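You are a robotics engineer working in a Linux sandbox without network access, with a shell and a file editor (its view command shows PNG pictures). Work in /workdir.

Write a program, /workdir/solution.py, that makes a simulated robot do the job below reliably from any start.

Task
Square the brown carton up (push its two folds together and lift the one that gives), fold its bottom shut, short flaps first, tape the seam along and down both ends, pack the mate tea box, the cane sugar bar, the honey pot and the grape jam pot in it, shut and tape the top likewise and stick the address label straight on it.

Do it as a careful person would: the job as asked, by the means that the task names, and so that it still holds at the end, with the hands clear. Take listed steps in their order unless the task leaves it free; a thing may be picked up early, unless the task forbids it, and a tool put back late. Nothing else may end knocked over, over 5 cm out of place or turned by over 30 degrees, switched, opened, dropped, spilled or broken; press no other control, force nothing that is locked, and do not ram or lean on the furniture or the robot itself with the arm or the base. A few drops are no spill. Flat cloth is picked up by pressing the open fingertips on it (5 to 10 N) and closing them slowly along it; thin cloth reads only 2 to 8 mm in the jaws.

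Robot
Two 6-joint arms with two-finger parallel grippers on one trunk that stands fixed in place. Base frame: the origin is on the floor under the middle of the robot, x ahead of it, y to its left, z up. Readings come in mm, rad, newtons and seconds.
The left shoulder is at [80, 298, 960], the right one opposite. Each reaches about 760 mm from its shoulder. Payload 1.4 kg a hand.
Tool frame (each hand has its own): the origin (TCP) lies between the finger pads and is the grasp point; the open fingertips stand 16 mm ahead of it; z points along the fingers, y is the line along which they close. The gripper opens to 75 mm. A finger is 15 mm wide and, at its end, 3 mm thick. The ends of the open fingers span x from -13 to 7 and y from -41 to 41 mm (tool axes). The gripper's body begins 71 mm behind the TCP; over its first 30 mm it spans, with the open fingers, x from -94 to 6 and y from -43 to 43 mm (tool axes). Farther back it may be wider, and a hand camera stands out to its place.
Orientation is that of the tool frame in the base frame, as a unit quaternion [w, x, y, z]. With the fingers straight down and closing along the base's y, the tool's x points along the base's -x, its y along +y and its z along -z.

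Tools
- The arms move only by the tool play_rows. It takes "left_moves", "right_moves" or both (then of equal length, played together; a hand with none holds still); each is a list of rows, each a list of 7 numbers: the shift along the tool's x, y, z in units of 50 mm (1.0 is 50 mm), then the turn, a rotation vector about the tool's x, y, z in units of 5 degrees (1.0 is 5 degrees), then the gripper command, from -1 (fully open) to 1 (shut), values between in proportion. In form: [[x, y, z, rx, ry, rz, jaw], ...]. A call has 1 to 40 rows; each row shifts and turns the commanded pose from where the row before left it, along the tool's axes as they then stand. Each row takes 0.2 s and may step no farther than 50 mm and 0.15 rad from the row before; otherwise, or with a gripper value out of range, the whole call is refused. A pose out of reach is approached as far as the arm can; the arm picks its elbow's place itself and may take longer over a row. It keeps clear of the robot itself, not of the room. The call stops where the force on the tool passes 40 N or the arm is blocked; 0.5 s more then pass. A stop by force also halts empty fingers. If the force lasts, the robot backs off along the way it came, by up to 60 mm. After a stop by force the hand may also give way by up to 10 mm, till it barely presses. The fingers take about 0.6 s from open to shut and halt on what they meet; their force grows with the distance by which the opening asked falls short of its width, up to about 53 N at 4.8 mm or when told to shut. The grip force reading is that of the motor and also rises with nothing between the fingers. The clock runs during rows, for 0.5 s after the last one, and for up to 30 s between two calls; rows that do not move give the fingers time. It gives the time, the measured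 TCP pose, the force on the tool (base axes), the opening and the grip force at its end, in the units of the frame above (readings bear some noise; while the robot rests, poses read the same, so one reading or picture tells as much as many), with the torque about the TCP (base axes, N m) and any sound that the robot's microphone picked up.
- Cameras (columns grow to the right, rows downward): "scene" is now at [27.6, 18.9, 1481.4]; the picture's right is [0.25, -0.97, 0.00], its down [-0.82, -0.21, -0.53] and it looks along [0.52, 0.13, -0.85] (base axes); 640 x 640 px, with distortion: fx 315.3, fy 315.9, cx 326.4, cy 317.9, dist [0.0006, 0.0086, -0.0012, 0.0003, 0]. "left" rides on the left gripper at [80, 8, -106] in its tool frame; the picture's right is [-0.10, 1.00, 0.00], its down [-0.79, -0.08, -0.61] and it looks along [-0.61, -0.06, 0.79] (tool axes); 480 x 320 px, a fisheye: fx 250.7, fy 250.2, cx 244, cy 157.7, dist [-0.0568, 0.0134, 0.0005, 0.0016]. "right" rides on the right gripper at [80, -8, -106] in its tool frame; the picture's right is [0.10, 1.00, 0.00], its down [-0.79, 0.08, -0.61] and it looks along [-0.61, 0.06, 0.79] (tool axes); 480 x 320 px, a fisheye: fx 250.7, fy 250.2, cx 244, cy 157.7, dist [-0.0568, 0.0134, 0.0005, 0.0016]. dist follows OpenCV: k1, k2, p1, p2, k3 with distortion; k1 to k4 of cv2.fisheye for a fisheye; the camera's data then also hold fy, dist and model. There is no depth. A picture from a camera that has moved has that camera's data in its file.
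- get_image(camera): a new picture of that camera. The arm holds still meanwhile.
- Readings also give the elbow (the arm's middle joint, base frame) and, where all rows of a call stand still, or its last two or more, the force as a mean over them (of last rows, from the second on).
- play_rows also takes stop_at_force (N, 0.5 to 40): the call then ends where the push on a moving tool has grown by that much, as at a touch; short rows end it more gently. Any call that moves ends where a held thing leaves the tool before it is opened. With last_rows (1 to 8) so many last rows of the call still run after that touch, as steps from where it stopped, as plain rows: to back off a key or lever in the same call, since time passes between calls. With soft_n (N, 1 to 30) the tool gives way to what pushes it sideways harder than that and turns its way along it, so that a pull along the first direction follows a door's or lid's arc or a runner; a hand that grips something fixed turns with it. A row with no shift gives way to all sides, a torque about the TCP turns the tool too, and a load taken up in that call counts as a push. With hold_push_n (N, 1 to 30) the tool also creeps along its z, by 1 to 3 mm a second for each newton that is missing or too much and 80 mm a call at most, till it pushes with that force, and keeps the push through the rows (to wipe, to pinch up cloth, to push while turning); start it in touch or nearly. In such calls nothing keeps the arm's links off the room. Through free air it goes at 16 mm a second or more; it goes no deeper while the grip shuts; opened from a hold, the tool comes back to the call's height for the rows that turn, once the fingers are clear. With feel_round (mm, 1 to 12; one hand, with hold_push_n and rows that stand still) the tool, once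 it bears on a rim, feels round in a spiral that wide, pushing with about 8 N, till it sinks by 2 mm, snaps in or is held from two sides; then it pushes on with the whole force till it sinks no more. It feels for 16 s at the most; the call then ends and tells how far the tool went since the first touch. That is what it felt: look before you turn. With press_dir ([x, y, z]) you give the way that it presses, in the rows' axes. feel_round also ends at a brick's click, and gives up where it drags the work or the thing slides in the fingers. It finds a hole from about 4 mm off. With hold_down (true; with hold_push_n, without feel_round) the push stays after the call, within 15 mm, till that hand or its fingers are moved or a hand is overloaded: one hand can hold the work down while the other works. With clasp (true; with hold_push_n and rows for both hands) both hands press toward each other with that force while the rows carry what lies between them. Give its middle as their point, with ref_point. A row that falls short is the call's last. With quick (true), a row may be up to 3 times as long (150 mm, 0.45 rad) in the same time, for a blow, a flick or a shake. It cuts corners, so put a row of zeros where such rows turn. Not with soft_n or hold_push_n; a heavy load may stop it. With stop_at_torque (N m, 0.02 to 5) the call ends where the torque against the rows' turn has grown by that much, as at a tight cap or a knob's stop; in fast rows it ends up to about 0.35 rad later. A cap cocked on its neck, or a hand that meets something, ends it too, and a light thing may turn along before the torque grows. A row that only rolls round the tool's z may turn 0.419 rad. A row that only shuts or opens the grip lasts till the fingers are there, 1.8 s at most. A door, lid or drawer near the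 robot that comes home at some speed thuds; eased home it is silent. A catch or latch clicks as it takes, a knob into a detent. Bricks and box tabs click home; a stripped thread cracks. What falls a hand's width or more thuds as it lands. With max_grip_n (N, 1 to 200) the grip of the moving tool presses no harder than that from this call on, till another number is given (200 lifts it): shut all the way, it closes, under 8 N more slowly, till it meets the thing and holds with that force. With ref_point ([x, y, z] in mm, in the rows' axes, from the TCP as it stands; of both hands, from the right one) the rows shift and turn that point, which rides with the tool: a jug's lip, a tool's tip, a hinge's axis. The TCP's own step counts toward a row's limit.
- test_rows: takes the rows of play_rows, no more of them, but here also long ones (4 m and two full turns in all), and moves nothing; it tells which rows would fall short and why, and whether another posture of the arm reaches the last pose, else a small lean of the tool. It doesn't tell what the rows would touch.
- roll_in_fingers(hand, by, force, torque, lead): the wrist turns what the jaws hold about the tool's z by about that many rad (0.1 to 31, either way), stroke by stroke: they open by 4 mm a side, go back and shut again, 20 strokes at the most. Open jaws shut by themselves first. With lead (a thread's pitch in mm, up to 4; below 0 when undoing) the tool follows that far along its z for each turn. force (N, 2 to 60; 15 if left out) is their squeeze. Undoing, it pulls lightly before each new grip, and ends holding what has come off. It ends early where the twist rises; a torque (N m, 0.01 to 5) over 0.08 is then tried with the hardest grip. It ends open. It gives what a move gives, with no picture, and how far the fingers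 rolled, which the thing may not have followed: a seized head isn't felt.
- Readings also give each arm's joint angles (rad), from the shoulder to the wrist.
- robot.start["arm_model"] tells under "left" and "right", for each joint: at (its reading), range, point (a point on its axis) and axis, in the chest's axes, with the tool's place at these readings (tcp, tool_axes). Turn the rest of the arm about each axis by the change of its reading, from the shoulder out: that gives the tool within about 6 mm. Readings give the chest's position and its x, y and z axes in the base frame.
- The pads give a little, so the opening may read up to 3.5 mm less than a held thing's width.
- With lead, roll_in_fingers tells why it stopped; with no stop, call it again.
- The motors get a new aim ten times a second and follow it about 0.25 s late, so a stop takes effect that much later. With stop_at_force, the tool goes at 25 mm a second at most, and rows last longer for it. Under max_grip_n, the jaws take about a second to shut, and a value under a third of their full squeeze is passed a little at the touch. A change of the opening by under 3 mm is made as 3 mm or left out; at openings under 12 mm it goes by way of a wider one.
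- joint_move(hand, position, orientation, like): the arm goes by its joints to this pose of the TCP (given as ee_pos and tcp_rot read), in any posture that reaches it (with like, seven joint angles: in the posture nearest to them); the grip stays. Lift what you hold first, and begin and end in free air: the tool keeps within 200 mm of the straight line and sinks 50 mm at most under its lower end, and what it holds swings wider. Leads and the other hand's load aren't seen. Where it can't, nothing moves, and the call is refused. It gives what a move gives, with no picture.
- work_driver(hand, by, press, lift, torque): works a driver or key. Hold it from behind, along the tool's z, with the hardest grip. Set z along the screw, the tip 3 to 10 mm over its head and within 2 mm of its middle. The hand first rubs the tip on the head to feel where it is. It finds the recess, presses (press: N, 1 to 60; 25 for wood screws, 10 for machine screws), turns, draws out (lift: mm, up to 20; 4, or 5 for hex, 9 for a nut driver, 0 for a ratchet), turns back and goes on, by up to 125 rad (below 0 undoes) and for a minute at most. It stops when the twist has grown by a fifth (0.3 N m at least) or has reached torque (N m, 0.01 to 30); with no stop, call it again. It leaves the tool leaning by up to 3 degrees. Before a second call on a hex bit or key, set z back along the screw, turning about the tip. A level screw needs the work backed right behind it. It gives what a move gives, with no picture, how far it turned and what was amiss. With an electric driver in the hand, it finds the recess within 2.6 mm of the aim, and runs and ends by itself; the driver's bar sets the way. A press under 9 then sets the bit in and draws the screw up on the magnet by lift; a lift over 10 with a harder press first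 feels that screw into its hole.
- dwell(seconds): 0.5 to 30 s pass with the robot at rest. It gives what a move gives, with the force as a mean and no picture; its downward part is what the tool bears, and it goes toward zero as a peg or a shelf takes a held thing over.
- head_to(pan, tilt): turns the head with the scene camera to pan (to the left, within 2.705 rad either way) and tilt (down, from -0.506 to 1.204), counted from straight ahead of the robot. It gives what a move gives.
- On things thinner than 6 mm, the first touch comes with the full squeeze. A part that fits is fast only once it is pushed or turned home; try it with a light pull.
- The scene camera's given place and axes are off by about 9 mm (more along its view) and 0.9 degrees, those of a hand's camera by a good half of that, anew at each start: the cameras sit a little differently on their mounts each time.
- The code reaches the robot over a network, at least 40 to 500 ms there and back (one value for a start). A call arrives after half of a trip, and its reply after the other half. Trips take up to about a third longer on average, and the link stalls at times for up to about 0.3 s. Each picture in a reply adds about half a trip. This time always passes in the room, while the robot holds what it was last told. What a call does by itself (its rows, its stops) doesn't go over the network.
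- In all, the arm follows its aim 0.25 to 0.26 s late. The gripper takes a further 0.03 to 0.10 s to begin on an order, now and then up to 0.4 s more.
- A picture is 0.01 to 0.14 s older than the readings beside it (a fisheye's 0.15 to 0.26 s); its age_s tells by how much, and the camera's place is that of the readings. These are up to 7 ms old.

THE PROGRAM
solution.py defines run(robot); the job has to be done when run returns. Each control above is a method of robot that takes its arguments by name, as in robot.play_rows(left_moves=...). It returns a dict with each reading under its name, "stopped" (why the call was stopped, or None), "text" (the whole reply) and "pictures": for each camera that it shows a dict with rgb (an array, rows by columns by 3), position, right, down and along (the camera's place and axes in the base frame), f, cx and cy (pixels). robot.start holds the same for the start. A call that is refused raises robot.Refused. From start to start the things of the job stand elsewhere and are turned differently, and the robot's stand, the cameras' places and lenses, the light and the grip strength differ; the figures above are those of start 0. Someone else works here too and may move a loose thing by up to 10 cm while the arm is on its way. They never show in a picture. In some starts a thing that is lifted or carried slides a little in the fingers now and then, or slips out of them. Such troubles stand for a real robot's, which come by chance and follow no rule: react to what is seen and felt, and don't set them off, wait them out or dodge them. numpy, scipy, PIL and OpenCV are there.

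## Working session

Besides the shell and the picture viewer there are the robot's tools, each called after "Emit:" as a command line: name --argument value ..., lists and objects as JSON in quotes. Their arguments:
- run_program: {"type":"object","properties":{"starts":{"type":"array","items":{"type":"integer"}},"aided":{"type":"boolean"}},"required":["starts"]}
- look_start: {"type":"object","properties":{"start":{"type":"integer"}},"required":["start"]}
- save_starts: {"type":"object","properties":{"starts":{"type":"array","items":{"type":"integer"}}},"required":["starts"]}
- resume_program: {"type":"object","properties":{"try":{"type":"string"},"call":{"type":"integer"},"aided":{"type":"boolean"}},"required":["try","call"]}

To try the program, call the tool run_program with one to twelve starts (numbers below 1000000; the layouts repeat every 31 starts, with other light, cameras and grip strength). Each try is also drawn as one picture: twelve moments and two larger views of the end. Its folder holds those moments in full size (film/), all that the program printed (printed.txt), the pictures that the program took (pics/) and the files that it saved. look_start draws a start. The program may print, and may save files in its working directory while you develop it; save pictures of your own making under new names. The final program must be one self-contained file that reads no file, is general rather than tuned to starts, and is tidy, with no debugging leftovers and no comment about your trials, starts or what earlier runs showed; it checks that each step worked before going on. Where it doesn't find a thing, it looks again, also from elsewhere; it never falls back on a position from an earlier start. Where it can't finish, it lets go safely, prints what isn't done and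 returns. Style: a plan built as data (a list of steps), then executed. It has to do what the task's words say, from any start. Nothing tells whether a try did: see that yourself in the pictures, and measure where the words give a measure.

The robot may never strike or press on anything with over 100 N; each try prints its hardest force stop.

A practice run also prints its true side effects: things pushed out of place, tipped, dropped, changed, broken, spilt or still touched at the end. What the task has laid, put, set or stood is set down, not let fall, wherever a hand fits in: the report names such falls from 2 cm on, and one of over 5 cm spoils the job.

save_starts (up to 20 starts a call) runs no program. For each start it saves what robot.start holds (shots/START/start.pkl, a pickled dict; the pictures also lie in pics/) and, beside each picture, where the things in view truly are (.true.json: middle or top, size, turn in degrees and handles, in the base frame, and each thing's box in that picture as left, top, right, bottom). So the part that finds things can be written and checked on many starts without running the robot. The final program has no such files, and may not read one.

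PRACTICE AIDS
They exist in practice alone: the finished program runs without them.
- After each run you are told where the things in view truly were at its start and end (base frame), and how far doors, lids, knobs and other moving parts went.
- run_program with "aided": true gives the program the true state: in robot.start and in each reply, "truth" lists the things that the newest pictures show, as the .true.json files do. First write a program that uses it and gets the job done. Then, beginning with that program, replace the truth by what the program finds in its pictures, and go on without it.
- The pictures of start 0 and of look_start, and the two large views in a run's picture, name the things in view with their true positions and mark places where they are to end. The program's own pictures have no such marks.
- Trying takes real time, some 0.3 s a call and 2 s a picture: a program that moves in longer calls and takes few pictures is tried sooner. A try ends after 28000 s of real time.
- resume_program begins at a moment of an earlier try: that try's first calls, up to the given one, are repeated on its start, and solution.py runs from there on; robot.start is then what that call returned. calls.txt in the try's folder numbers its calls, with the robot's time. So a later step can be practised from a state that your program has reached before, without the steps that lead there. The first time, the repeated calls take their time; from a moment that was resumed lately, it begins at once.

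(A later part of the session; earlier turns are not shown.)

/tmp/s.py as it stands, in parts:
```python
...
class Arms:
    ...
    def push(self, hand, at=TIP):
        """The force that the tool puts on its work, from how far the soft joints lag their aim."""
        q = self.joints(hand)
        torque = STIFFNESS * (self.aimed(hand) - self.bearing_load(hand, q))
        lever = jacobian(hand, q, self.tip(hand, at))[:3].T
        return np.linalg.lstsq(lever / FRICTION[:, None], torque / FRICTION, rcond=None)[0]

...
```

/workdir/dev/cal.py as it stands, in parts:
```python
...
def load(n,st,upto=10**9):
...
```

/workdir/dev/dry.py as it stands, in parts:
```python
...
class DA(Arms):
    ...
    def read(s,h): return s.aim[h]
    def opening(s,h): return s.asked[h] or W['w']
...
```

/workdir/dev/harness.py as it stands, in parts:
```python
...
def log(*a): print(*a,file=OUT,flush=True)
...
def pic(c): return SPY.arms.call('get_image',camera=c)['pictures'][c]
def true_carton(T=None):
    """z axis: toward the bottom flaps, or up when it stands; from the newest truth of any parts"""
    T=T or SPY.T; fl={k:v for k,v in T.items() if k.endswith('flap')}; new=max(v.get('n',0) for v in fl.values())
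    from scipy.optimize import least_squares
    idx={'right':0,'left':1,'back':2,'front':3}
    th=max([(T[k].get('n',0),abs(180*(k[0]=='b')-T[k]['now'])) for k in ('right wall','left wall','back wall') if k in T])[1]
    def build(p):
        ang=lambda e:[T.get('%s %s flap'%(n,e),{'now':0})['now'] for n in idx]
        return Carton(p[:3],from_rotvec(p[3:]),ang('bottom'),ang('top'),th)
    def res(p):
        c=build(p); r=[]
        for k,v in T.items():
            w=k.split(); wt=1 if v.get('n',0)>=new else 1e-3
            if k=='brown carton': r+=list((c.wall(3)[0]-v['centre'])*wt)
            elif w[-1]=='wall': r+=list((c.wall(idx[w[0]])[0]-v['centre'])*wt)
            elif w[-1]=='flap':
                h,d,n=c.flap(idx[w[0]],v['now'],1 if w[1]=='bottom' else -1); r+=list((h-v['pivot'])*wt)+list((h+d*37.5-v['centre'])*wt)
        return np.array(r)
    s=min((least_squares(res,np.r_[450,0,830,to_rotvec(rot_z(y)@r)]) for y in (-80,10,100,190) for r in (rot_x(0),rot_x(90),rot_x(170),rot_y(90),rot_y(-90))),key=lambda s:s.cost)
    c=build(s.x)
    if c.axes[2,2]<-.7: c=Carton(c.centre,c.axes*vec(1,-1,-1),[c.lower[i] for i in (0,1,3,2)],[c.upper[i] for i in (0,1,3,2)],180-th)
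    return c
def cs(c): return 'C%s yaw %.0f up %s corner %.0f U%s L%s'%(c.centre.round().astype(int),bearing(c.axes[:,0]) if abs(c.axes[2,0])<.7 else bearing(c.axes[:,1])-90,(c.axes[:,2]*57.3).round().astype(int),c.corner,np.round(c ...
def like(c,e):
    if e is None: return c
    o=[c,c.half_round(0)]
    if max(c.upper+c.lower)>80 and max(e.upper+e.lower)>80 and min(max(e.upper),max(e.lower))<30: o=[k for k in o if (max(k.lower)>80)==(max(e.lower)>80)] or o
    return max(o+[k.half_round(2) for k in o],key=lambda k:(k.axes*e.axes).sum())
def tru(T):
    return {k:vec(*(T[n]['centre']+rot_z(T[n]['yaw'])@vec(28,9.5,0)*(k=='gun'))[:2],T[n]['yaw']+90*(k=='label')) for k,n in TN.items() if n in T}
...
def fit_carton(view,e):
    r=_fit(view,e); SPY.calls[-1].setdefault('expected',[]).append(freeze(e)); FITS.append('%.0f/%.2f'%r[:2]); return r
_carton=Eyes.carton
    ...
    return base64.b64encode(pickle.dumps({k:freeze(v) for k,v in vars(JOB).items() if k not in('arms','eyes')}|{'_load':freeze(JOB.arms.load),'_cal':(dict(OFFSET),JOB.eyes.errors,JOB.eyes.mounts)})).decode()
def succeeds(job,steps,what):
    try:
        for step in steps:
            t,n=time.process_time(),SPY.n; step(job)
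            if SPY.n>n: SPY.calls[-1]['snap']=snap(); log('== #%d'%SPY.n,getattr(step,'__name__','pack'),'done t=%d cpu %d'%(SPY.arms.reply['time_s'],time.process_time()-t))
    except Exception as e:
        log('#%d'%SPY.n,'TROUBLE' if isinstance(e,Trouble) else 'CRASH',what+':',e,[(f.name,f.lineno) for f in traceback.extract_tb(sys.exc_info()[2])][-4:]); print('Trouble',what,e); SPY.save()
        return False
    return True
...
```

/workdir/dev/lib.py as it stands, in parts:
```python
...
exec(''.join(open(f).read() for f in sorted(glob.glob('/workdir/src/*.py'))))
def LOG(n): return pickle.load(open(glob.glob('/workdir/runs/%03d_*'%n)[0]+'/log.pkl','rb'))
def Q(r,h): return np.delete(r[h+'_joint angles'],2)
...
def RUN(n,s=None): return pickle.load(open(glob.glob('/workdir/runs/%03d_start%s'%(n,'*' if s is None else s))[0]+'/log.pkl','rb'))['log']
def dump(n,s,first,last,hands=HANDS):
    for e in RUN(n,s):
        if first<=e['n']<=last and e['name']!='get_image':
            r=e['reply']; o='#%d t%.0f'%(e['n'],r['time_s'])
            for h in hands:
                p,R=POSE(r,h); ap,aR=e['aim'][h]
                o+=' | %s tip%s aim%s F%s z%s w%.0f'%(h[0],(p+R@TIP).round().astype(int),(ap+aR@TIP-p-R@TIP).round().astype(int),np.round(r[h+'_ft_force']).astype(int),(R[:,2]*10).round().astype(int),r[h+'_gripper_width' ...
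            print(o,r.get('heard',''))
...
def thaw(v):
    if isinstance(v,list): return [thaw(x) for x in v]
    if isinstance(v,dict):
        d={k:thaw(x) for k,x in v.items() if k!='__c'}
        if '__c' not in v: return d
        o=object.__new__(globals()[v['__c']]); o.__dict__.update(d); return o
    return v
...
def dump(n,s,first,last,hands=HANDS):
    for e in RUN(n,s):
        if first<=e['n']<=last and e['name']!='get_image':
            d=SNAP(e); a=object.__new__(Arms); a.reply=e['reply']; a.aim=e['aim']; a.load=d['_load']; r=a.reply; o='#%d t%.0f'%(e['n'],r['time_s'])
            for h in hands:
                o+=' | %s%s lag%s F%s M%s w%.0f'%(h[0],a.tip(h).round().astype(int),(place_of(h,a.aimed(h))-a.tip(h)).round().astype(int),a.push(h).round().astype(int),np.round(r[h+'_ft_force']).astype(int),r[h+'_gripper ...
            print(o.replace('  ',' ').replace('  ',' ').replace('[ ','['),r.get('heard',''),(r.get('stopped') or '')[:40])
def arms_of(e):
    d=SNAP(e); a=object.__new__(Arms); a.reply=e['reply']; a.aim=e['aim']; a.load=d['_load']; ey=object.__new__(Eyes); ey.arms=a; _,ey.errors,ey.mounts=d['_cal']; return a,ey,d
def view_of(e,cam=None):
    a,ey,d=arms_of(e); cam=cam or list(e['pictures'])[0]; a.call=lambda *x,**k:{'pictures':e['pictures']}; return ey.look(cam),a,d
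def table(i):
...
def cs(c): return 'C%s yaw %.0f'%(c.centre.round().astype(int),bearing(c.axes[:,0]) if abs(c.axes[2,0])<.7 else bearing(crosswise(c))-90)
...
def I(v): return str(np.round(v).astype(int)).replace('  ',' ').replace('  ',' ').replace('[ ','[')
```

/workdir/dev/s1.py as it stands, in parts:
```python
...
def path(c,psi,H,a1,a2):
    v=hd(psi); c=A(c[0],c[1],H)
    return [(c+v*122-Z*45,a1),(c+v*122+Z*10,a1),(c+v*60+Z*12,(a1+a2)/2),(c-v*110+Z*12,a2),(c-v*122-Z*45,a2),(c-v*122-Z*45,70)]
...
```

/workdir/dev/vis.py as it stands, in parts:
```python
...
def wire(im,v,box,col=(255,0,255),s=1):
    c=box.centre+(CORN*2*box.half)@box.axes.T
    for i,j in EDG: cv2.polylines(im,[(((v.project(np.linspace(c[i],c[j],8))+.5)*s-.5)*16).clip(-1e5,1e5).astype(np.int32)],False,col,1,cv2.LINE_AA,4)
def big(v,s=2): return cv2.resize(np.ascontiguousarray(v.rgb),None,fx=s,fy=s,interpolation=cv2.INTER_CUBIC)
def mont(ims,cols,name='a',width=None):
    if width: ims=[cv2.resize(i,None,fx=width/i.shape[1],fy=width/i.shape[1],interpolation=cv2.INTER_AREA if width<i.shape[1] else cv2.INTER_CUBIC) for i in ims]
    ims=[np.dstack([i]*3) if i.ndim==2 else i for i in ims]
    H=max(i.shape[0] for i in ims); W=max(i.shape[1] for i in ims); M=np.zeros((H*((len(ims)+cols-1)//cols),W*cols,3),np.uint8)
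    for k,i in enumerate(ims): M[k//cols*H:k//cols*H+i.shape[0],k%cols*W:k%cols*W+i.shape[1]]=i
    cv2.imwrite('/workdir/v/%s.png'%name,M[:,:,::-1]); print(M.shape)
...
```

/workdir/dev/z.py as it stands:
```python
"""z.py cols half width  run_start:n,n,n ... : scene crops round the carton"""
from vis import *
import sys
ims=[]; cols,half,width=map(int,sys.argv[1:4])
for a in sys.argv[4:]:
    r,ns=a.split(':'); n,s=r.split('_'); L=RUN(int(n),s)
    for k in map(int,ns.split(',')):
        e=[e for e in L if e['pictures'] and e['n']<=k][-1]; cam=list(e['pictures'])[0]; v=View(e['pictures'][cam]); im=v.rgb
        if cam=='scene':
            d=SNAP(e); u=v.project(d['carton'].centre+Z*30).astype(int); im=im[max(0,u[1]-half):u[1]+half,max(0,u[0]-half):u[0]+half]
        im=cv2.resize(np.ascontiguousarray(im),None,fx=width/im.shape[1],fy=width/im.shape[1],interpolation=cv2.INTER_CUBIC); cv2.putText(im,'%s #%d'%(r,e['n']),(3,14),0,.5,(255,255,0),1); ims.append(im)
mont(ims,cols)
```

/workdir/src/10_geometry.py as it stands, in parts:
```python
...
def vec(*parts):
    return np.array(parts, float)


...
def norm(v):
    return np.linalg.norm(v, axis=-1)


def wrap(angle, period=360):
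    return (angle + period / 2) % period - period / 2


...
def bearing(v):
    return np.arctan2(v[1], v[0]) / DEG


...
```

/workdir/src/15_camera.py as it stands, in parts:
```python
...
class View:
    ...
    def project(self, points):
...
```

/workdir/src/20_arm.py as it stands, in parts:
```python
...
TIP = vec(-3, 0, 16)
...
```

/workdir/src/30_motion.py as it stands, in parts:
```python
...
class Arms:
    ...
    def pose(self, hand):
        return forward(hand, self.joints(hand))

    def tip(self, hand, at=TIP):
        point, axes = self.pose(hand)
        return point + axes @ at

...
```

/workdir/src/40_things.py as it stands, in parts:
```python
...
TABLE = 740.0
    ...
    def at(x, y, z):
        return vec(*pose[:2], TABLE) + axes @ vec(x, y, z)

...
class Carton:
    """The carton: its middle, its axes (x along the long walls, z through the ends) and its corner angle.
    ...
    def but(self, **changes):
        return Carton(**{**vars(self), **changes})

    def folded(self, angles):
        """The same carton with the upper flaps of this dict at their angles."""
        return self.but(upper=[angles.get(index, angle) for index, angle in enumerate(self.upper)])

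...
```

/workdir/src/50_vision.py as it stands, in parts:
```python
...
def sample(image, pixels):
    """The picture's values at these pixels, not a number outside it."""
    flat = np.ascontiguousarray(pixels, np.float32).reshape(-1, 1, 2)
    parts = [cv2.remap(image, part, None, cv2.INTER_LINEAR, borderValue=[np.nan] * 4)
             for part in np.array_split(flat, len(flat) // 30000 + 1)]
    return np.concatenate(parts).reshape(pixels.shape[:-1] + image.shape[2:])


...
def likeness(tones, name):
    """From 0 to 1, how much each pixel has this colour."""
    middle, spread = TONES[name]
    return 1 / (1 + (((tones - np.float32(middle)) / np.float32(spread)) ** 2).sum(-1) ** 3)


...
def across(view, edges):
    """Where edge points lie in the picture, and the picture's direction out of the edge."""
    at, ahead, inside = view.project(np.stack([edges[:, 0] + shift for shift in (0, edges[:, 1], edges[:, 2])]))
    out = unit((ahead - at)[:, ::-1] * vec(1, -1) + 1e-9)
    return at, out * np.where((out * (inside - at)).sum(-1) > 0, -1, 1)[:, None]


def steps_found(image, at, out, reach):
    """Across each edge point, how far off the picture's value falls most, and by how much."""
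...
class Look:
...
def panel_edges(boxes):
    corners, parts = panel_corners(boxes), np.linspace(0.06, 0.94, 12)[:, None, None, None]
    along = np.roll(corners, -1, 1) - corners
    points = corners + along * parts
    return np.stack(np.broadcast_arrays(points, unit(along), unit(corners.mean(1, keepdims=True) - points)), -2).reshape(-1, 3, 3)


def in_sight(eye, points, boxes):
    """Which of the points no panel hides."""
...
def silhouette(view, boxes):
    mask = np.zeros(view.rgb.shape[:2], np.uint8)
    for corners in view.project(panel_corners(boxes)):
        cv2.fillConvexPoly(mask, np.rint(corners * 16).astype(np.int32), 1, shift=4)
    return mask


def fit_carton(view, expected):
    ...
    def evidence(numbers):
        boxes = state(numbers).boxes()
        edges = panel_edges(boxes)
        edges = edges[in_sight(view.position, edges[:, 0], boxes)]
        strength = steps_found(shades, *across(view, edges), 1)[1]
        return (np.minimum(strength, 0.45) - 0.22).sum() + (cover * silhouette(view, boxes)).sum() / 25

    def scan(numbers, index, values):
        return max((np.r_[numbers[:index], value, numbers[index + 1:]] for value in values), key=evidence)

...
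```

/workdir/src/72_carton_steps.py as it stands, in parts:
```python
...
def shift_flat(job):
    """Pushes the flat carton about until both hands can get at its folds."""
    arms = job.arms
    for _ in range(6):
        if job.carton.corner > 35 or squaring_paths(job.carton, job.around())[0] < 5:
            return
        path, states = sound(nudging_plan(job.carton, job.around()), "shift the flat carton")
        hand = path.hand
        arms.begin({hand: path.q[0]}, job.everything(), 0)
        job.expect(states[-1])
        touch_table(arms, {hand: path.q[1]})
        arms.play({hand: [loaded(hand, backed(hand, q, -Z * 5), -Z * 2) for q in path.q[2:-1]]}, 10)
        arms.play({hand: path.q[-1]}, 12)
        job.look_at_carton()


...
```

View /workdir/v/a.png

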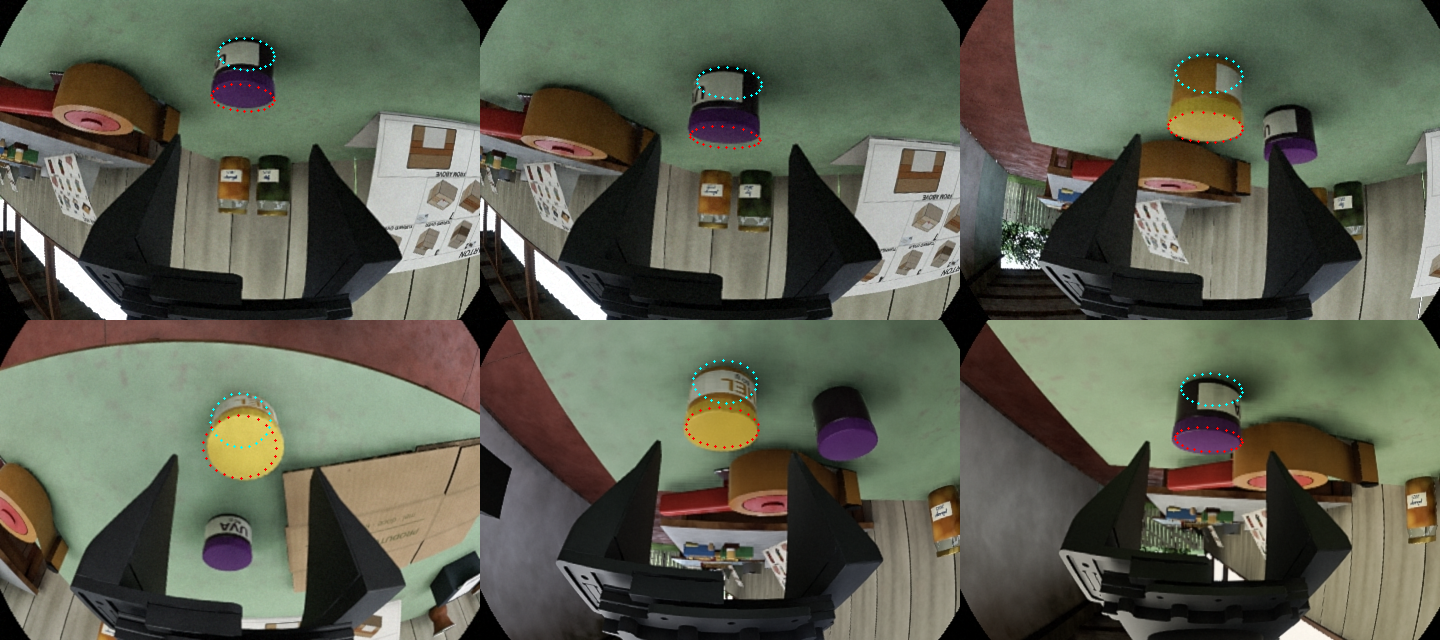

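```bash
cd /workdir/dev; cat ../src/66*; cat > /tmp/lb.py <<'EOF'
import sys; sys.path.insert(0,'/workdir/dev')
from vis import *
for n,s,a0,a1 in [(103,10,575,603),(103,13,732,766)]:
    print('--',s)
    for e in RUN(n,s):
        if a0<=e['n']<=a1 and ('settle' not in e['where']):
            a,ey,d=arms_of(e); t=e['T']['address label']; h='left'; p,A=a.pose(h); c=d['carton']
            print('#%d t%.0f'%(e['n'],e['reply']['time_s']),I(a.tip(h)),'z',I(A[:,2]*10),'y',I(A[:,1]*10),'w%.1f'%a.opening(h),'F',I(a.push(h)),'label',I(t['centre']),t.get('tilt'),t['yaw'],t['n'],e['where'][-3:-1],e['reply'].get('heard',''))
e=[e for e in RUN(103,10) if 300<=e['n']<=306]
for x in e: print(x['n'],x['reply']['time_s'],x['name'],I(x['T']['mate tea box']['centre']),I(arms_of(x)[0].tip('left',0*TIP)))
EOF
python3 /tmp/lb.py
```

```text
# ---------------------------------------------------------------- ways of handling the label
# Its stops tell how far the fingertips are behind and above their grip on the label, and their tilt.

FEEDER_TOP, LABEL_ASIDE = TABLE + 75, 28
PEELING = ((54, 11, 78), (22, 2, 78), (0, 0, 78), (0, 9, 78), (4, 26, 78), (19, 46, 78), (40, 71, 78))
STICKING = ((0, 100, 72), (-3, 65, 72), (-3, 45, 72), (-2, 25, 70), (0, 10, 68), (0, 4, 66), (9, 5, 66), (22, 6, 66),
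            (42, 15, 66), (50, 60, 66))
DROOPING_LABEL = np.array([(x, 0, z, 30) for x in (-15, 15) for z in (50, 90)], float)


def label_path(pose, carton, obstacles):
    """A hand's path that peels the label off by its free end and lays it on the carton, far end first."""
    swing, roll, less = grid(range(-75, 76, 15), (90, 270), (0, 8, 16, 24))
    grip = np.column_stack([np.full(len(swing), -43), -swing * 0.3, np.zeros(len(swing))])
    dislike, near = (swing / 30) ** 2 + less / 10, obstacles + carton.boxes(work=range(4, 8), by=FINGERS)

    def stations(middle, yaw, stops, less):
        return [(middle + grip @ rot_z(yaw).T - heading(yaw + swing) * back + Z * high,
                 pointing(yaw + swing, tilt - less, 0, roll), near, dislike) for back, high, tilt in stops]

    both = (stations(vec(*pose[:2], FEEDER_TOP - 1), pose[2], PEELING, less)
            + stations(carton.place(0, LABEL_ASIDE, TOP), bearing(carton.axes[:, 0]), STICKING, 0))
    return easiest(Path(hand, both, 14, stride=360, roomy=10, rigid=True) for hand in HANDS)


def wiping_path(pose, carton, obstacles):
    """The shut fingertips stroke the label along its length, lane by lane."""
    tilt, roll = grid((0, 15, 30, 45), (90, 270))
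    axes, near = pointing(pose[2], tilt, 0, roll), obstacles + carton.boxes(work=range(4, 8))
    stations = [(vec(*pose[:2], carton.centre[2] + TOP + high) + rot_z(pose[2]) @ vec(x, y, 0), axes, near, abs(tilt - 15) / 30)
                for y in (-9, 9, 27, -27) for x, high in ((48, 16), (48, 0), (-52, 0), (-52, 16))]
    return easiest(Path(hand, stations, 0, roomy=10, rigid=True) for hand in HANDS)
-- 10
#575 t1326 [265 440 1034] z [2 1 -10] y [-6 8 0] w0.0 F [1 1 -3] label [599 282 815] 0 -73.0 575 ['look', 'raw'] 
#576 t1333 [516 240 831] z [8 5 -2] y [2 1 10] w23.9 F [-1 -1 1] label [599 282 815] 0 -73.0 576 ['play', 'send'] 
#577 t1334 [542 256 821] z [8 5 -2] y [2 1 10] w23.9 F [-1 -1 1] label [599 282 815] 0 -73.0 577 ['play', 'send'] 
#579 t1336 [560 267 821] z [8 5 -2] y [2 1 10] w23.9 F [0 0 0] label [599 282 817] 0 -73.0 579 ['play', 'send'] 
#581 t1338 [560 267 815] z [8 5 -2] y [2 1 10] w0.3 F [0 0 0] label [599 283 820] 1 -73.0 581 ['grip', 'send'] 
#582 t1342 [529 247 887] z [8 5 -2] y [2 1 10] w0.3 F [-2 -1 1] label [563 262 871] 27 -72.0 582 ['play', 'send'] 
#583 t1345 [432 0 948] z [9 -3 -3] y [3 -1 10] w0.3 F [-4 1 1] label [461 -19 926] 33 -124.0 583 ['play', 'send'] 
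#584 t1346 [433 -1 917] z [9 -3 -3] y [3 -1 10] w0.3 F [-2 0 2] label [462 -21 896] 33 -124.0 584 ['play', 'send'] 
#586 t1348 [432 -2 897] z [9 -3 -3] y [3 -1 10] w0.3 F [-2 1 1] label [460 -22 877] 33 -125.0 586 ['play', 'send'] 
#588 t1350 [430 -1 875] z [9 -3 -3] y [3 -1 9] w0.3 F [-1 0 1] label [463 -23 865] 21 -125.0 588 ['play', 'send'] 
#591 t1353 [428 0 860] z [9 -3 -4] y [4 -1 9] w0.3 F [-2 0 1] label [462 -22 858] 11 -125.0 591 ['play', 'send'] 
#595 t1357 [428 0 853] z [9 -3 -4] y [4 -2 9] w0.3 F [-1 0 1] label [463 -23 854] 4 -124.0 595 ['play', 'send'] 
#600 t1362 [426 -1 850] z [9 -3 -4] y [4 -1 9] w10.2 F [-2 0 1] label [462 -21 851] 6 -124.0 600 ['grip', 'send'] 
#601 t1366 [383 18 907] z [9 -3 -4] y [4 -2 9] w10.4 F [-4 1 2] label [410 0 878] 36 -124.0 601 ['play', 'send'] 
#602 t1372 [263 440 1034] z [2 2 -10] y [-6 8 0] w10.4 F [1 0 -3] label [271 452 992] 86 46.0 602 ['play', 'send'] 
#603 t1372 [263 440 1034] z [2 2 -10] y [-6 8 0] w10.4 F [1 0 -3] label [268 452 992] 88 57.0 603 ['look', 'raw'] 
-- 13
#732 t1892 [266 441 1033] z [2 1 -10] y [-6 8 0] w0.0 F [0 0 -2] label [406 239 815] 0 -111.0 732 ['look', 'raw'] 
#733 t1897 [351 316 828] z [4 -9 -2] y [-1 2 -10] w24.0 F [-1 1 0] label [406 239 815] 0 -111.0 733 ['play', 'send'] 
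#734 t1900 [363 286 817] z [4 -9 -2] y [-1 2 -10] w24.0 F [-1 2 1] label [406 239 815] 0 -111.0 734 ['play', 'send'] 
#737 t1905 [372 266 815] z [4 -9 -2] y [-1 2 -10] w24.0 F [-1 2 1] label [406 239 815] 0 -111.0 737 ['play', 'send'] 
#741 t1910 [369 267 818] z [4 -9 -2] y [-1 2 -10] w0.2 F [-2 2 0] label [406 238 820] 1 -112.0 741 ['grip', 'send'] 
#742 t1915 [356 301 888] z [4 -9 -2] y [-1 2 -10] w0.2 F [-1 3 0] label [388 275 870] 25 -113.0 742 ['play', 'send'] 
#743 t1920 [433 39 953] z [2 -9 -3] y [-1 3 -10] w0.2 F [1 -1 1] label [458 11 933] 29 -125.0 743 ['play', 'send'] 
#744 t1922 [435 36 917] z [2 -9 -3] y [-1 3 -10] w0.2 F [1 0 1] label [460 8 896] 31 -125.0 744 ['play', 'send'] 
#747 t1925 [434 36 895] z [2 -9 -3] y [-1 3 -9] w0.2 F [1 0 1] label [459 8 875] 30 -125.0 747 ['play', 'send'] 
#751 t1930 [435 37 877] z [2 -9 -3] y [-1 3 -9] w0.2 F [0 0 0] label [462 6 866] 21 -125.0 751 ['play', 'send'] 
#756 t1935 [436 38 862] z [2 -9 -4] y [-1 4 -9] w0.2 F [0 0 0] label [463 4 860] 16 -125.0 756 ['play', 'send'] 
#758 t1937 [434 38 856] z [2 -9 -4] y [-1 4 -9] w0.2 F [0 0 -1] label [461 4 857] 16 -126.0 758 ['play', 'send'] 
#763 t1943 [433 40 850] z [2 -9 -4] y [-1 4 -9] w10.0 F [0 0 -2] label [461 6 854] 4 -124.0 763 ['grip', 'send'] 
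#764 t1947 [422 87 906] z [2 -9 -4] y [-1 4 -9] w10.2 F [0 1 1] label [461 8 845] 0 -124.0 764 ['play', 'send'] 
#765 t1950 [265 434 1028] z [2 1 -10] y [-6 8 0] w10.2 F [-1 0 2] label [461 8 845] 0 -124.0 765 ['play', 'send'] 
#766 t1950 [265 434 1028] z [2 1 -10] y [-6 8 0] w10.2 F [-1 0 2] label [461 8 845] 0 -124.0 766 ['look', 'raw'] 
300 749.8 play_rows [491 473 761] [462 493 851]
301 749.8 get_image [491 473 761] [462 493 851]
302 751.1 play_rows [535 453 761] [481 479 814]
303 751.1 get_image [546 448 761] [481 479 814]
304 752.4 play_rows [568 438 761] [509 467 815]
305 753.3 play_rows [568 438 761] [509 467 816]
306 754.1 play_rows [568 438 761] [510 467 815]
```

```bash
cd /workdir/dev; cat > /tmp/s22.py <<'EOF'
import sys; sys.path.insert(0,'/workdir/dev')
from vis import *
e=[e for e in RUN(103,22) if e['n']==31][0]; v,a,d=view_of(e)
ims=[v.rgb[130:440,130:510]]+[np.uint8(np.nan_to_num(likeness(v.tones,k))*255)[130:440,130:510] for k in('white','sugar')]
mont(ims,3,width=500)
for name,z in (('address label',75),('cane sugar bar',36),('label feeder',40)):
    t=e['T'][name]['centre']; print(name,np.round(sample(v.tones,v.project(vec(*t[:2],TABLE+z)+np.array([(0,0,0),(12,0,0),(-12,0,0),(0,12,0),(0,-12,0)]))),2).tolist())
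print(np.median(v.rgb[v.project(vec(450,500,740)).astype(int)[1],150:200],axis=0))
EOF
python3 /tmp/s22.py | cut -c1-400; sed -n '/def image/,/def spot/p' ../src/50*
```

```text
(408, 1500, 3)
address label [[0.20000000298023224, 0.10999999940395355, 0.20000000298023224], [0.1899999976158142, 0.10000000149011612, 0.25999999046325684], [0.2199999988079071, 0.10000000149011612, 0.25999999046325684], [0.1899999976158142, 0.10000000149011612, 0.2199999988079071], [0.23000000417232513, 0.10000000149011612, 0.25999999046325684]]
cane sugar bar [[0.2199999988079071, 0.009999999776482582, 0.18000000715255737], [0.23999999463558197, -0.019999999552965164, -0.019999999552965164], [0.2199999988079071, -0.029999999329447746, -0.009999999776482582], [0.23999999463558197, -0.03999999910593033, -0.07999999821186066], [0.20999999344348907, 0.009999999776482582, 0.10999999940395355]]
label feeder [[0.20999999344348907, 0.10000000149011612, 0.20000000298023224], [0.2199999988079071, 0.10000000149011612, 0.25999999046325684], [0.23999999463558197, 0.10000000149011612, 0.27000001072883606], [0.20000000298023224, 0.10999999940395355, 0.2199999988079071], [0.25, 0.10000000149011612, 0.25999999046325684]]
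[148. 196. 181.]
    def image(self, view):
        return 1 - likeness(view.tones, self.ground) if self.solid else likeness(view.tones, self.colour)

    def outline(self, view, pose):
        return self.edges((view.position - vec(*pose[:2], 0)) @ rot_z(pose[2]))

    def spot(self, view, low, high):
```

View /workdir/v/a.png

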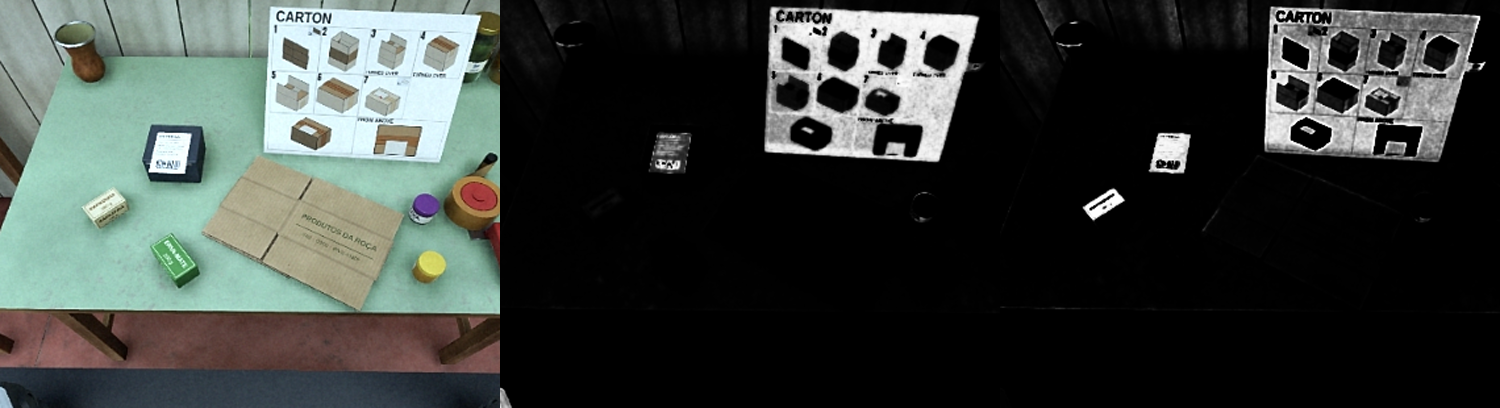

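Emit:
save_starts --starts '[100,101,102,103,104,105,106,107,108,109,110,111,112,113,114,115,116,117,118,119]'

```text
shots/100: start.pkl, pics/000_scene.true.json, pics/000_right.true.json, pics/000_left.true.json
shots/101: start.pkl, pics/000_scene.true.json, pics/000_right.true.json, pics/000_left.true.json
shots/102: start.pkl, pics/000_scene.true.json, pics/000_right.true.json, pics/000_left.true.json
shots/103: start.pkl, pics/000_scene.true.json, pics/000_right.true.json, pics/000_left.true.json
shots/104: start.pkl, pics/000_scene.true.json, pics/000_right.true.json, pics/000_left.true.json
shots/105: start.pkl, pics/000_scene.true.json, pics/000_right.true.json, pics/000_left.true.json
shots/106: start.pkl, pics/000_scene.true.json, pics/000_right.true.json, pics/000_left.true.json
shots/107: start.pkl, pics/000_scene.true.json, pics/000_right.true.json, pics/000_left.true.json
shots/108: start.pkl, pics/000_scene.true.json, pics/000_right.true.json, pics/000_left.true.json
shots/109: start.pkl, pics/000_scene.true.json, pics/000_right.true.json, pics/000_left.true.json
shots/110: start.pkl, pics/000_scene.true.json, pics/000_right.true.json, pics/000_left.true.json
shots/111: start.pkl, pics/000_scene.true.json, pics/000_right.true.json, pics/000_left.true.json
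shots/112: start.pkl, pics/000_scene.true.json, pics/000_right.true.json, pics/000_left.true.json
shots/113: start.pkl, pics/000_scene.true.json, pics/000_right.true.json, pics/000_left.true.json
shots/114: start.pkl, pics/000_scene.true.json, pics/000_right.true.json, pics/000_left.true.json
shots/115: start.pkl, pics/000_scene.true.json, pics/000_right.true.json, pics/000_left.true.json
shots/116: start.pkl, pics/000_scene.true.json, pics/000_right.true.json, pics/000_left.true.json
shots/117: start.pkl, pics/000_scene.true.json, pics/000_right.true.json, pics/000_left.true.json
shots/118: start.pkl, pics/000_scene.true.json, pics/000_right.true.json, pics/000_left.true.json
shots/119: start.pkl, pics/000_scene.true.json, pics/000_right.true.json, pics/000_left.true.json
```

```bash
cd /workdir/dev; python3 z.py 5 62 300 103_13:209,217,237,589,619 103_0:143,151,181,201 103_10:462
```

```text
(600, 1500, 3)
```

View /workdir/v/a.png

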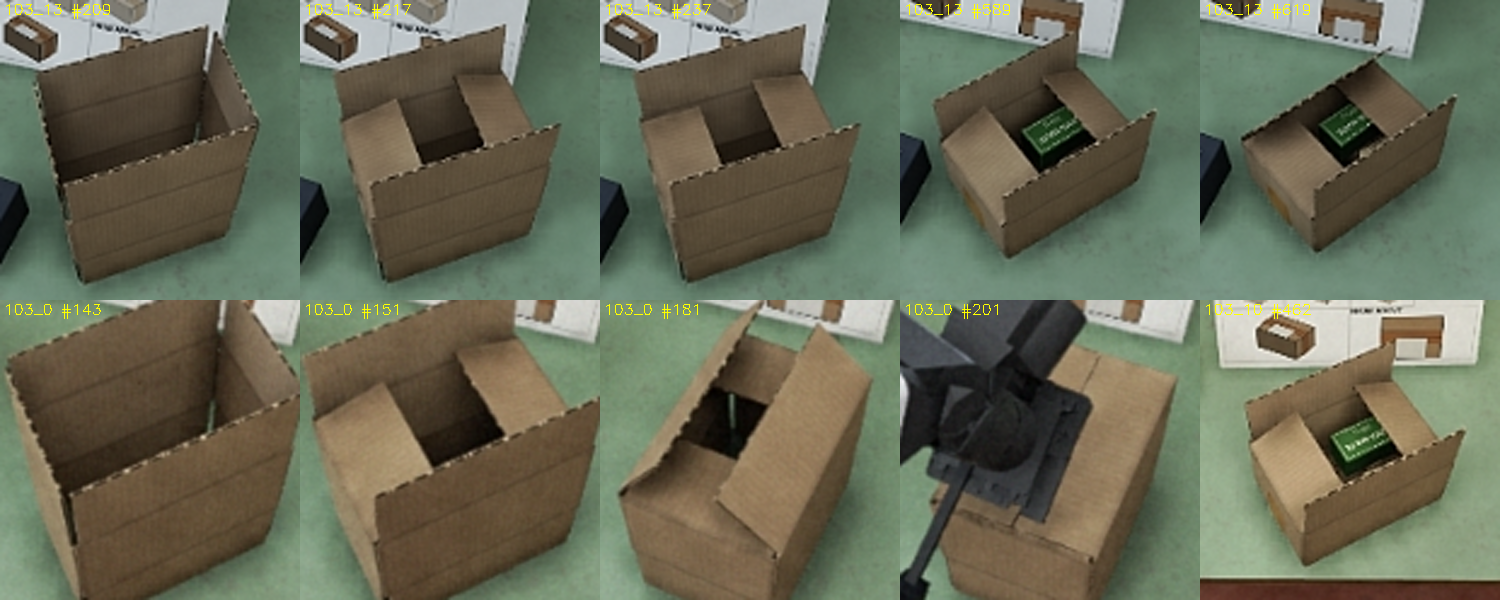

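```bash
cd /workdir/dev; cp -r ../src ../bak_src_3; cat > mkset.py <<'EOF'
"""collects carton looks with truth -> /tmp/cset.pkl"""
from lib import *
src=open('/workdir/dev/harness.py').read(); exec(src[src.index('def true_carton'):src.index('def cs(')]); exec(src[src.index('def like('):src.index('def tru(')])
import os,sys
out=[]
for d in sorted(glob.glob('/workdir/runs/*_start*')):
    n=int(os.path.basename(d)[:3])
    if n<96: continue
    for e in pickle.load(open(d+'/log.pkl','rb'))['log']:
        if e.get('expected') and e['T'] and e['pictures'] and 'scene' in e['pictures']:
            v,a,dd=view_of(e); ex=thaw(e['expected'])[0]; t=like(true_carton(e['T']),ex); v.shades=None
            out.append((os.path.basename(d)+'#%d'%e['n'],vars(v),vars(ex),vars(t),[w for w in e.get('where',[]) if w not in('look','raw','call','f','carton','_c','look_at_carton','succeeds')][-1:]))
pickle.dump(out,open('/tmp/cset.pkl','wb')); print(len(out))
EOF
cat > cset.py <<'EOF'
from lib import *
import sys
from multiprocessing import Pool
S=pickle.load(open('/tmp/cset.pkl','rb'))
def one(k):
    name,vv,ex,t,w=S[k]; v=object.__new__(View); v.__dict__.update(vv); ex=Carton(**ex); t=Carton(**t); o=[]
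    if abs(ex.axes[2,2])<.7 or t.axes[2,2]*ex.axes[2,2]<.5: return o
    tests=[('',ex)]
    if WRONG:
        tests=[]
        if max(t.upper)<20: tests=[('S',ex.folded({0:78,1:78}))]
        elif max(t.upper[2:])<20: tests=[('L',ex.folded({0:87,1:87,2:40,3:48}))]
        elif max(t.upper[2:])<60: tests=[('T',ex.folded({0:90,1:90,2:90,3:90}))]
    for tag,g in tests:
        ev,sh,c=fit_carton(v,g); du=vec(*c.upper)-t.upper
        if max(t.upper[2:])>25: du[:2]=0
        o.append((name+tag,ev,sh,c.centre-t.centre,wrap(bearing(c.axes[:,0])-bearing(t.axes[:,0])),c.corner-t.corner,du,t.upper,w))
    return o
WRONG=len(sys.argv)>1
R=[r for o in Pool(2).map(one,range(len(S))) for r in o]
for name,ev,sh,dc,dy,dk,du,tu,w in R:
    if norm(dc[:2])>7 or abs(dy)>3 or abs(dk)>3 or abs(du).max()>10 or sh<.8: print(name,'%.0f %.2f'%(ev,sh),I(dc),I([dy,dk]),I(du),'true',I(tu),w)
print(len(R),'rms',np.sqrt(np.mean([np.r_[r[3][:2],r[4],r[5],r[6]].clip(-10,10)**2 for r in R],0)))
EOF
export OMP_NUM_THREADS=1; time python3 mkset.py; time python3 cset.py
```

```text
Traceback (most recent call last):
  File "/workdir/dev/mkset.py", line 11, in <module>
    v,a,dd=view_of(e); ex=thaw(e['expected'])[0]; t=like(true_carton(e['T']),ex); v.shades=None
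                          ~~~~~~~~~~~~~~~~~~~^^^
TypeError: 'Carton' object is not subscriptable

real	0m1.862s
user	0m1.545s
sys	0m0.300s
Traceback (most recent call last):
  File "/workdir/dev/cset.py", line 4, in <module>
    S=pickle.load(open('/tmp/cset.pkl','rb'))
                  ~~~~^^^^^^^^^^^^^^^^^^^^^^
FileNotFoundError: [Errno 2] No such file or directory: '/tmp/cset.pkl'

real	0m1.491s
user	0m1.337s
sys	0m0.149s
```

```bash
cd /workdir/dev; sed -i "s/ex=thaw(e\['expected'\])\[0\];/ex=thaw(e['expected']); ex=ex[0] if isinstance(ex,list) else ex;/" mkset.py; export OMP_NUM_THREADS=1; time python3 mkset.py; time python3 cset.py
```

```text
122
101_start1#217 204 0.96 [-3 2 1] [0 -1] [0 0 -1 -14] true [89 89 64 85] ['seen']
103_start10#217 124 0.65 [-4 -1 1] [0 0] [0 0 0 -7] true [90 90 88 90] ['hold_shut']
103_start13#217 284 0.94 [-2 1 1] [0 0] [0 -73 -2 1] true [72 76 -2 -2] []
103_start13#218 278 0.93 [-2 1 1] [0 -1] [0 -80 -3 2] true [72 76 -2 -2] []
103_start13#227 287 0.95 [-2 1 1] [0 -1] [0 -78 -3 2] true [76 82 -1 -2] []
103_start13#228 281 0.93 [-2 1 1] [0 -1] [-1 -86 -3 2] true [76 82 -1 -2] []
103_start13#237 287 0.95 [-2 0 1] [0 0] [1 -85 -2 1] true [78 88 -1 -1] []
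103_start13#238 287 0.95 [-2 0 1] [0 0] [0 -85 -2 1] true [78 88 -1 -1] []
103_start13#247 288 0.95 [-2 0 1] [0 0] [0 -82 -3 2] true [80 86 -1 -1] []
103_start13#589 217 0.96 [-1 0 0] [1 -1] [-37 -2 -1 0] true [64 67 -2 0] []
103_start13#590 217 0.97 [-1 0 0] [1 -1] [-37 -1 -1 0] true [64 67 -2 0] []
103_start13#619 172 0.95 [-12 19 0] [17 -1] [0 0 -1 -1] true [83 87 33 -2] []
103_start13#620 175 0.96 [-12 19 0] [17 -1] [0 0 -1 -1] true [83 87 33 -2] []
96 rms [2.7 1.8 1.6 0.8 2.2 3.  3.  4.3]
real	2m59.342s
user	2m51.845s
sys	0m4.539s

real	1m30.594s
user	2m42.916s
sys	0m2.147s
```

```bash
cd /workdir; python3 - <<'EOF'
p='src/50_vision.py'; s=open(p).read()
old=s[s.index("        edges = edges[in_sight(view.position, edges[:, 0], boxes)]\n        strength"):s.index("    def scan(")]
new='''        at, out = across(view, edges[in_sight(view.position, edges[:, 0], boxes)])
        crowd = np.exp(-((at[:, None] - at) ** 2).sum(-1) / 12).sum(1)
        strength = np.minimum(steps_found(shades, at, out, 1)[1], 0.45) - 0.22
        surprise = np.minimum(np.abs(numbers[4:] - expected.upper) / 40, 1).sum()
        return (strength / crowd).sum() * 2 + (cover * silhouette(view, boxes)).sum() / 25 - surprise

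'''
s=s.replace(old,new); open(p,'w').write(s)
EOF
cd dev; export OMP_NUM_THREADS=1; python3 cset.py; python3 cset.py wrong
```

```text
098_start1#227 214 0.92 [-3 2 1] [-1 -1] [0 0 -2 13] true [90 89 86 55] []
101_start1#217 195 0.95 [-3 2 1] [0 0] [0 0 22 -13] true [89 89 64 85] ['seen']
102_start1#228 191 0.97 [-2 2 1] [-1 0] [0 0 -6 -10] true [90 90 89 90] ['hold_shut']
102_start1#271 243 0.95 [0 2 1] [-1 0] [0 0 -30 -7] true [90 90 90 90] []
103_start10#217 109 0.65 [-4 -1 1] [0 -1] [0 0 0 -10] true [90 90 88 90] ['hold_shut']
103_start10#554 112 0.93 [-3 -2 0] [0 0] [0 0 -30 -6] true [90 90 90 90] []
103_start10#604 114 0.93 [-3 -1 0] [0 0] [0 0 -29 -6] true [90 90 90 90] []
103_start10#650 112 0.92 [-3 -1 0] [0 0] [0 0 -29 -9] true [90 90 90 90] []
103_start10#690 113 0.92 [-3 -1 0] [0 0] [0 0 -30 -8] true [90 90 90 90] []
103_start10#731 112 0.92 [-3 -1 0] [0 0] [0 0 -29 -7] true [90 90 90 90] []
103_start13#351 138 0.97 [-2 1 1] [1 0] [0 0 -30 -7] true [90 90 90 90] []
103_start13#414 135 0.97 [-1 0 1] [0 0] [0 0 -31 -7] true [90 90 90 90] []
103_start13#619 135 0.96 [-12 19 0] [17 -1] [0 0 0 -1] true [83 87 33 -2] []
103_start13#620 136 0.96 [-12 19 0] [17 -1] [0 0 -1 -1] true [83 87 33 -2] []
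103_start13#710 111 0.93 [-1 0 0] [0 -1] [0 0 -28 -10] true [90 90 90 90] []
96 rms [2.7 1.8 1.6 0.8 1.7 1.3 4.  4.6]
096_start1#162L 322 0.82 [14 17 1] [-21 15] [-71 -19 15 4] true [87 79 -2 -2] []
096_start10#137L 214 0.72 [18 10 1] [-18 9] [-83 12 12 50] true [76 76 -2 -2] []
096_start10#177T 201 0.68 [-2 -1 1] [-1 -1] [0 0 -1 -2] true [87 87 36 51] []
096_start5#168L 263 0.79 [33 19 1] [-25 11] [0 4 21 2] true [78 81 -1 -1] []
101_start1#246T 316 0.72 [1 1 1] [-1 -1] [0 0 0 -1] true [88 88 45 52] []
103_start0#151L 287 0.87 [32 20 1] [-24 14] [-5 6 29 14] true [77 73 -2 -2] []
103_start10#168L 202 0.55 [15 18 1] [-31 18] [-80 2 -3 -1] true [72 76 -2 -2] []
103_start10#198T 200 0.68 [-2 -1 1] [0 -1] [0 0 -1 -2] true [87 87 34 51] []
103_start10#482T 153 0.95 [-4 -1 0] [0 0] [0 0 49 -1] true [87 87 34 49] []
103_start13#217L 206 0.76 [22 10 1] [-21 17] [-57 4 -1 -9] true [72 76 -2 -2] []
103_start13#218L 206 0.76 [22 10 1] [-21 16] [-57 4 -1 -9] true [72 76 -2 -2] []
103_start13#227L 216 0.83 [18 7 1] [-15 11] [-2 -13 2 -2] true [76 82 -1 -2] []
103_start13#228L 213 0.76 [20 8 1] [-17 13] [-5 -11 -4 4] true [76 82 -1 -2] []
103_start13#237L 217 0.82 [17 6 1] [-14 11] [-3 -20 1 -3] true [78 88 -1 -1] []
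103_start13#238L 214 0.78 [20 7 1] [-17 13] [-4 -20 -3 -3] true [78 88 -1 -1] []
103_start13#247L 215 0.83 [18 7 1] [-15 11] [-4 -18 3 -3] true [80 86 -1 -1] []
103_start13#248L 211 0.82 [19 8 1] [-16 12] [-5 -89 4 -3] true [80 86 -1 -1] []
103_start13#619T 133 0.94 [-13 19 0] [17 -1] [0 0 11 0] true [83 87 33 -2] []
103_start13#620T 134 0.96 [-13 19 0] [17 -1] [0 0 -1 -1] true [83 87 33 -2] []
75 rms [4.9 4.1 4.5 4.2 3.4 3.7 3.6 4. ]
```

```bash
cd /workdir/dev; cat > /tmp/ev.py <<'EOF'
import sys; sys.path.insert(0,'/workdir/dev')
from vis import *
S={s[0]:s for s in pickle.load(open('/tmp/cset.pkl','rb'))}
ims=[]
for name,idx in (('103_start10#554',2),('103_start13#414',2),('102_start1#271',2),('103_start10#482',2),('101_start1#217',2),('098_start1#227',3),('103_start13#237',1),('103_start13#589',0),('103_start13#209',1)):
    _,vv,ex,t,w=S[name]; v=object.__new__(View); v.__dict__.update(vv); t=Carton(**t)
    c=fit_carton(v,t.but(centre=t.centre))[2].but(upper=t.upper)
    cover = np.nan_to_num(likeness(v.tones, "card") - likeness(v.tones, "table") - likeness(v.tones, "white") / 2); shades = v.tones * np.float32((3, 2, 1.5))
    o=[]
    for a in range(0,101,5):
        boxes=c.folded({idx:a}).boxes(); edges=panel_edges(boxes); at,out=across(v,edges[in_sight(v.position,edges[:,0],boxes)])
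        crowd=np.exp(-((at[:,None]-at)**2).sum(-1)/12).sum(1); st=np.minimum(steps_found(shades,at,out,1)[1],.45)-.22
        o.append(((st/crowd).sum()*2,(cover*silhouette(v,boxes)).sum()/25,st.sum()))
    o=np.array(o); o-=o[int(round(max(0,t.upper[idx])/5))]; print(name,'true',round(t.upper[idx])); print(' new',I(o[:,0])); print(' cov',I(o[:,1])); print(' old',I(o[:,2]))
    u=v.project(c.centre+Z*40).astype(int); im=big(v,4)
    if idx==2: wire(im,v,c.folded({2:60}).boxes()[6],s=4)
    ims.append(im[(u[1]-55)*4:(u[1]+55)*4,(u[0]-55)*4:(u[0]+55)*4])
mont(ims[:6],6,width=250)
EOF
python3 /tmp/ev.py
```

```text
103_start10#554 true 90
 new [-5 -5 -4 -2 -1 -1 -1 -2 -2 -1 0 4 5 5 3 1 1 2 0 0 0]
 cov [-21 -17 -12 -8 -2 0 0 0 -1 -1 -1 -1 -1 -1 -1 0 0 0 0 0 0]
 old [-6 -6 -5 -2 2 3 -3 -5 -5 -4 -1 3 3 3 1 0 -1 0 0 2 3]
103_start13#414 true 90
 new [-5 -4 -2 0 -1 -1 -3 -3 -2 -2 -1 2 3 3 0 0 0 1 0 -1 -1]
 cov [-18 -13 -8 -4 0 0 0 1 1 1 1 1 1 0 0 0 0 0 0 0 0]
 old [-5 -4 -2 2 3 -1 -7 -7 -7 -5 -2 0 0 0 -2 -2 -2 -2 0 -1 2]
102_start1#271 true 90
 new [-7 -7 -7 -6 -2 -2 -4 -4 -3 -2 -2 1 4 3 0 0 1 2 0 -3 -2]
 cov [-39 -30 -22 -12 -4 -1 -1 0 1 1 1 1 0 0 0 0 0 0 0 0 0]
 old [-8 -8 -8 -6 0 2 -4 -5 -4 -4 -2 1 3 1 -1 0 0 0 0 -2 0]
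103_start10#482 true 34
 new [-2 -2 -2 -2 -2 0 0 0 -1 -1 0 -1 -2 -3 -3 -3 -2 -1 0 -1 0]
 cov [-28 -24 -21 -17 -12 -6 -1 0 0 -1 -1 -1 -1 -1 0 0 0 0 0 0 0]
 old [-3 -3 -3 -3 -2 3 5 0 -5 -6 -7 -9 -8 -8 -10 -9 -7 -6 -4 -3 -4]
101_start1#217 true 64
 new [-11 -11 -11 -10 -8 -5 -5 -7 -8 -6 -5 -4 -1 0 -1 0 1 2 -1 -2 -1]
 cov [-2 -2 -2 -2 -2 -2 -2 -2 -2 -1 -1 0 0 0 0 -1 -1 -1 -2 -2 -2]
 old [-18 -18 -18 -18 -18 -18 -13 -12 -11 -10 -9 -6 -2 0 0 1 2 1 -3 -4 -4]
098_start1#227 true 55
 new [-14 -13 -11 -11 -9 -9 -7 -7 -6 -4 0 0 -1 -3 -3 -3 -4 -4 -7 -7 -8]
 cov [-17 -16 -14 -12 -10 -8 -6 -4 -3 -2 -1 0 0 -1 -2 -3 -4 -5 -5 -5 -5]
 old [-13 -12 -10 -9 -8 -7 -7 -5 -4 -2 0 0 0 -2 -2 -2 -2 -2 -3 -4 -4]
103_start13#237 true 88
 new [-3 -4 -5 -5 -6 -6 -6 -6 -6 -6 -6 -6 -4 -2 -2 -1 0 0 0 0 -1]
 cov [-1 0 0 0 0 0 0 0 0 0 0 0 0 0 0 0 0 0 0 0 0]
 old [2 -2 -3 -5 -6 -6 -7 -8 -8 -8 -8 -8 -6 -4 -3 -3 -1 0 0 -1 -3]
103_start13#589 true 64
 new [-3 -3 -3 -3 -3 -2 -2 -3 -3 -3 -3 -2 0 0 0 -1 -1 -2 -2 -2 -2]
 cov [-15 -12 -10 -7 -4 -1 0 0 0 0 0 0 0 0 0 0 0 0 0 0 0]
 old [2 1 1 0 -1 1 3 0 -1 -1 -1 1 -1 0 -1 -2 -2 -3 -4 -4 -5]
103_start13#209 true 0
 new [0 0 -1 -2 -2 -3 -4 -4 -4 -4 -4 -4 -4 -3 -3 -3 -3 -3 -3 -3 -4]
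 cov [0 0 0 0 0 0 0 0 0 0 0 0 0 0 0 0 0 0 0 0 0]
 old [0 -14 -17 -19 -21 -22 -23 -24 -24 -25 -25 -25 -24 -25 -25 -26 -26 -26 -27 -27 -27]
(250, 1500, 3)
```

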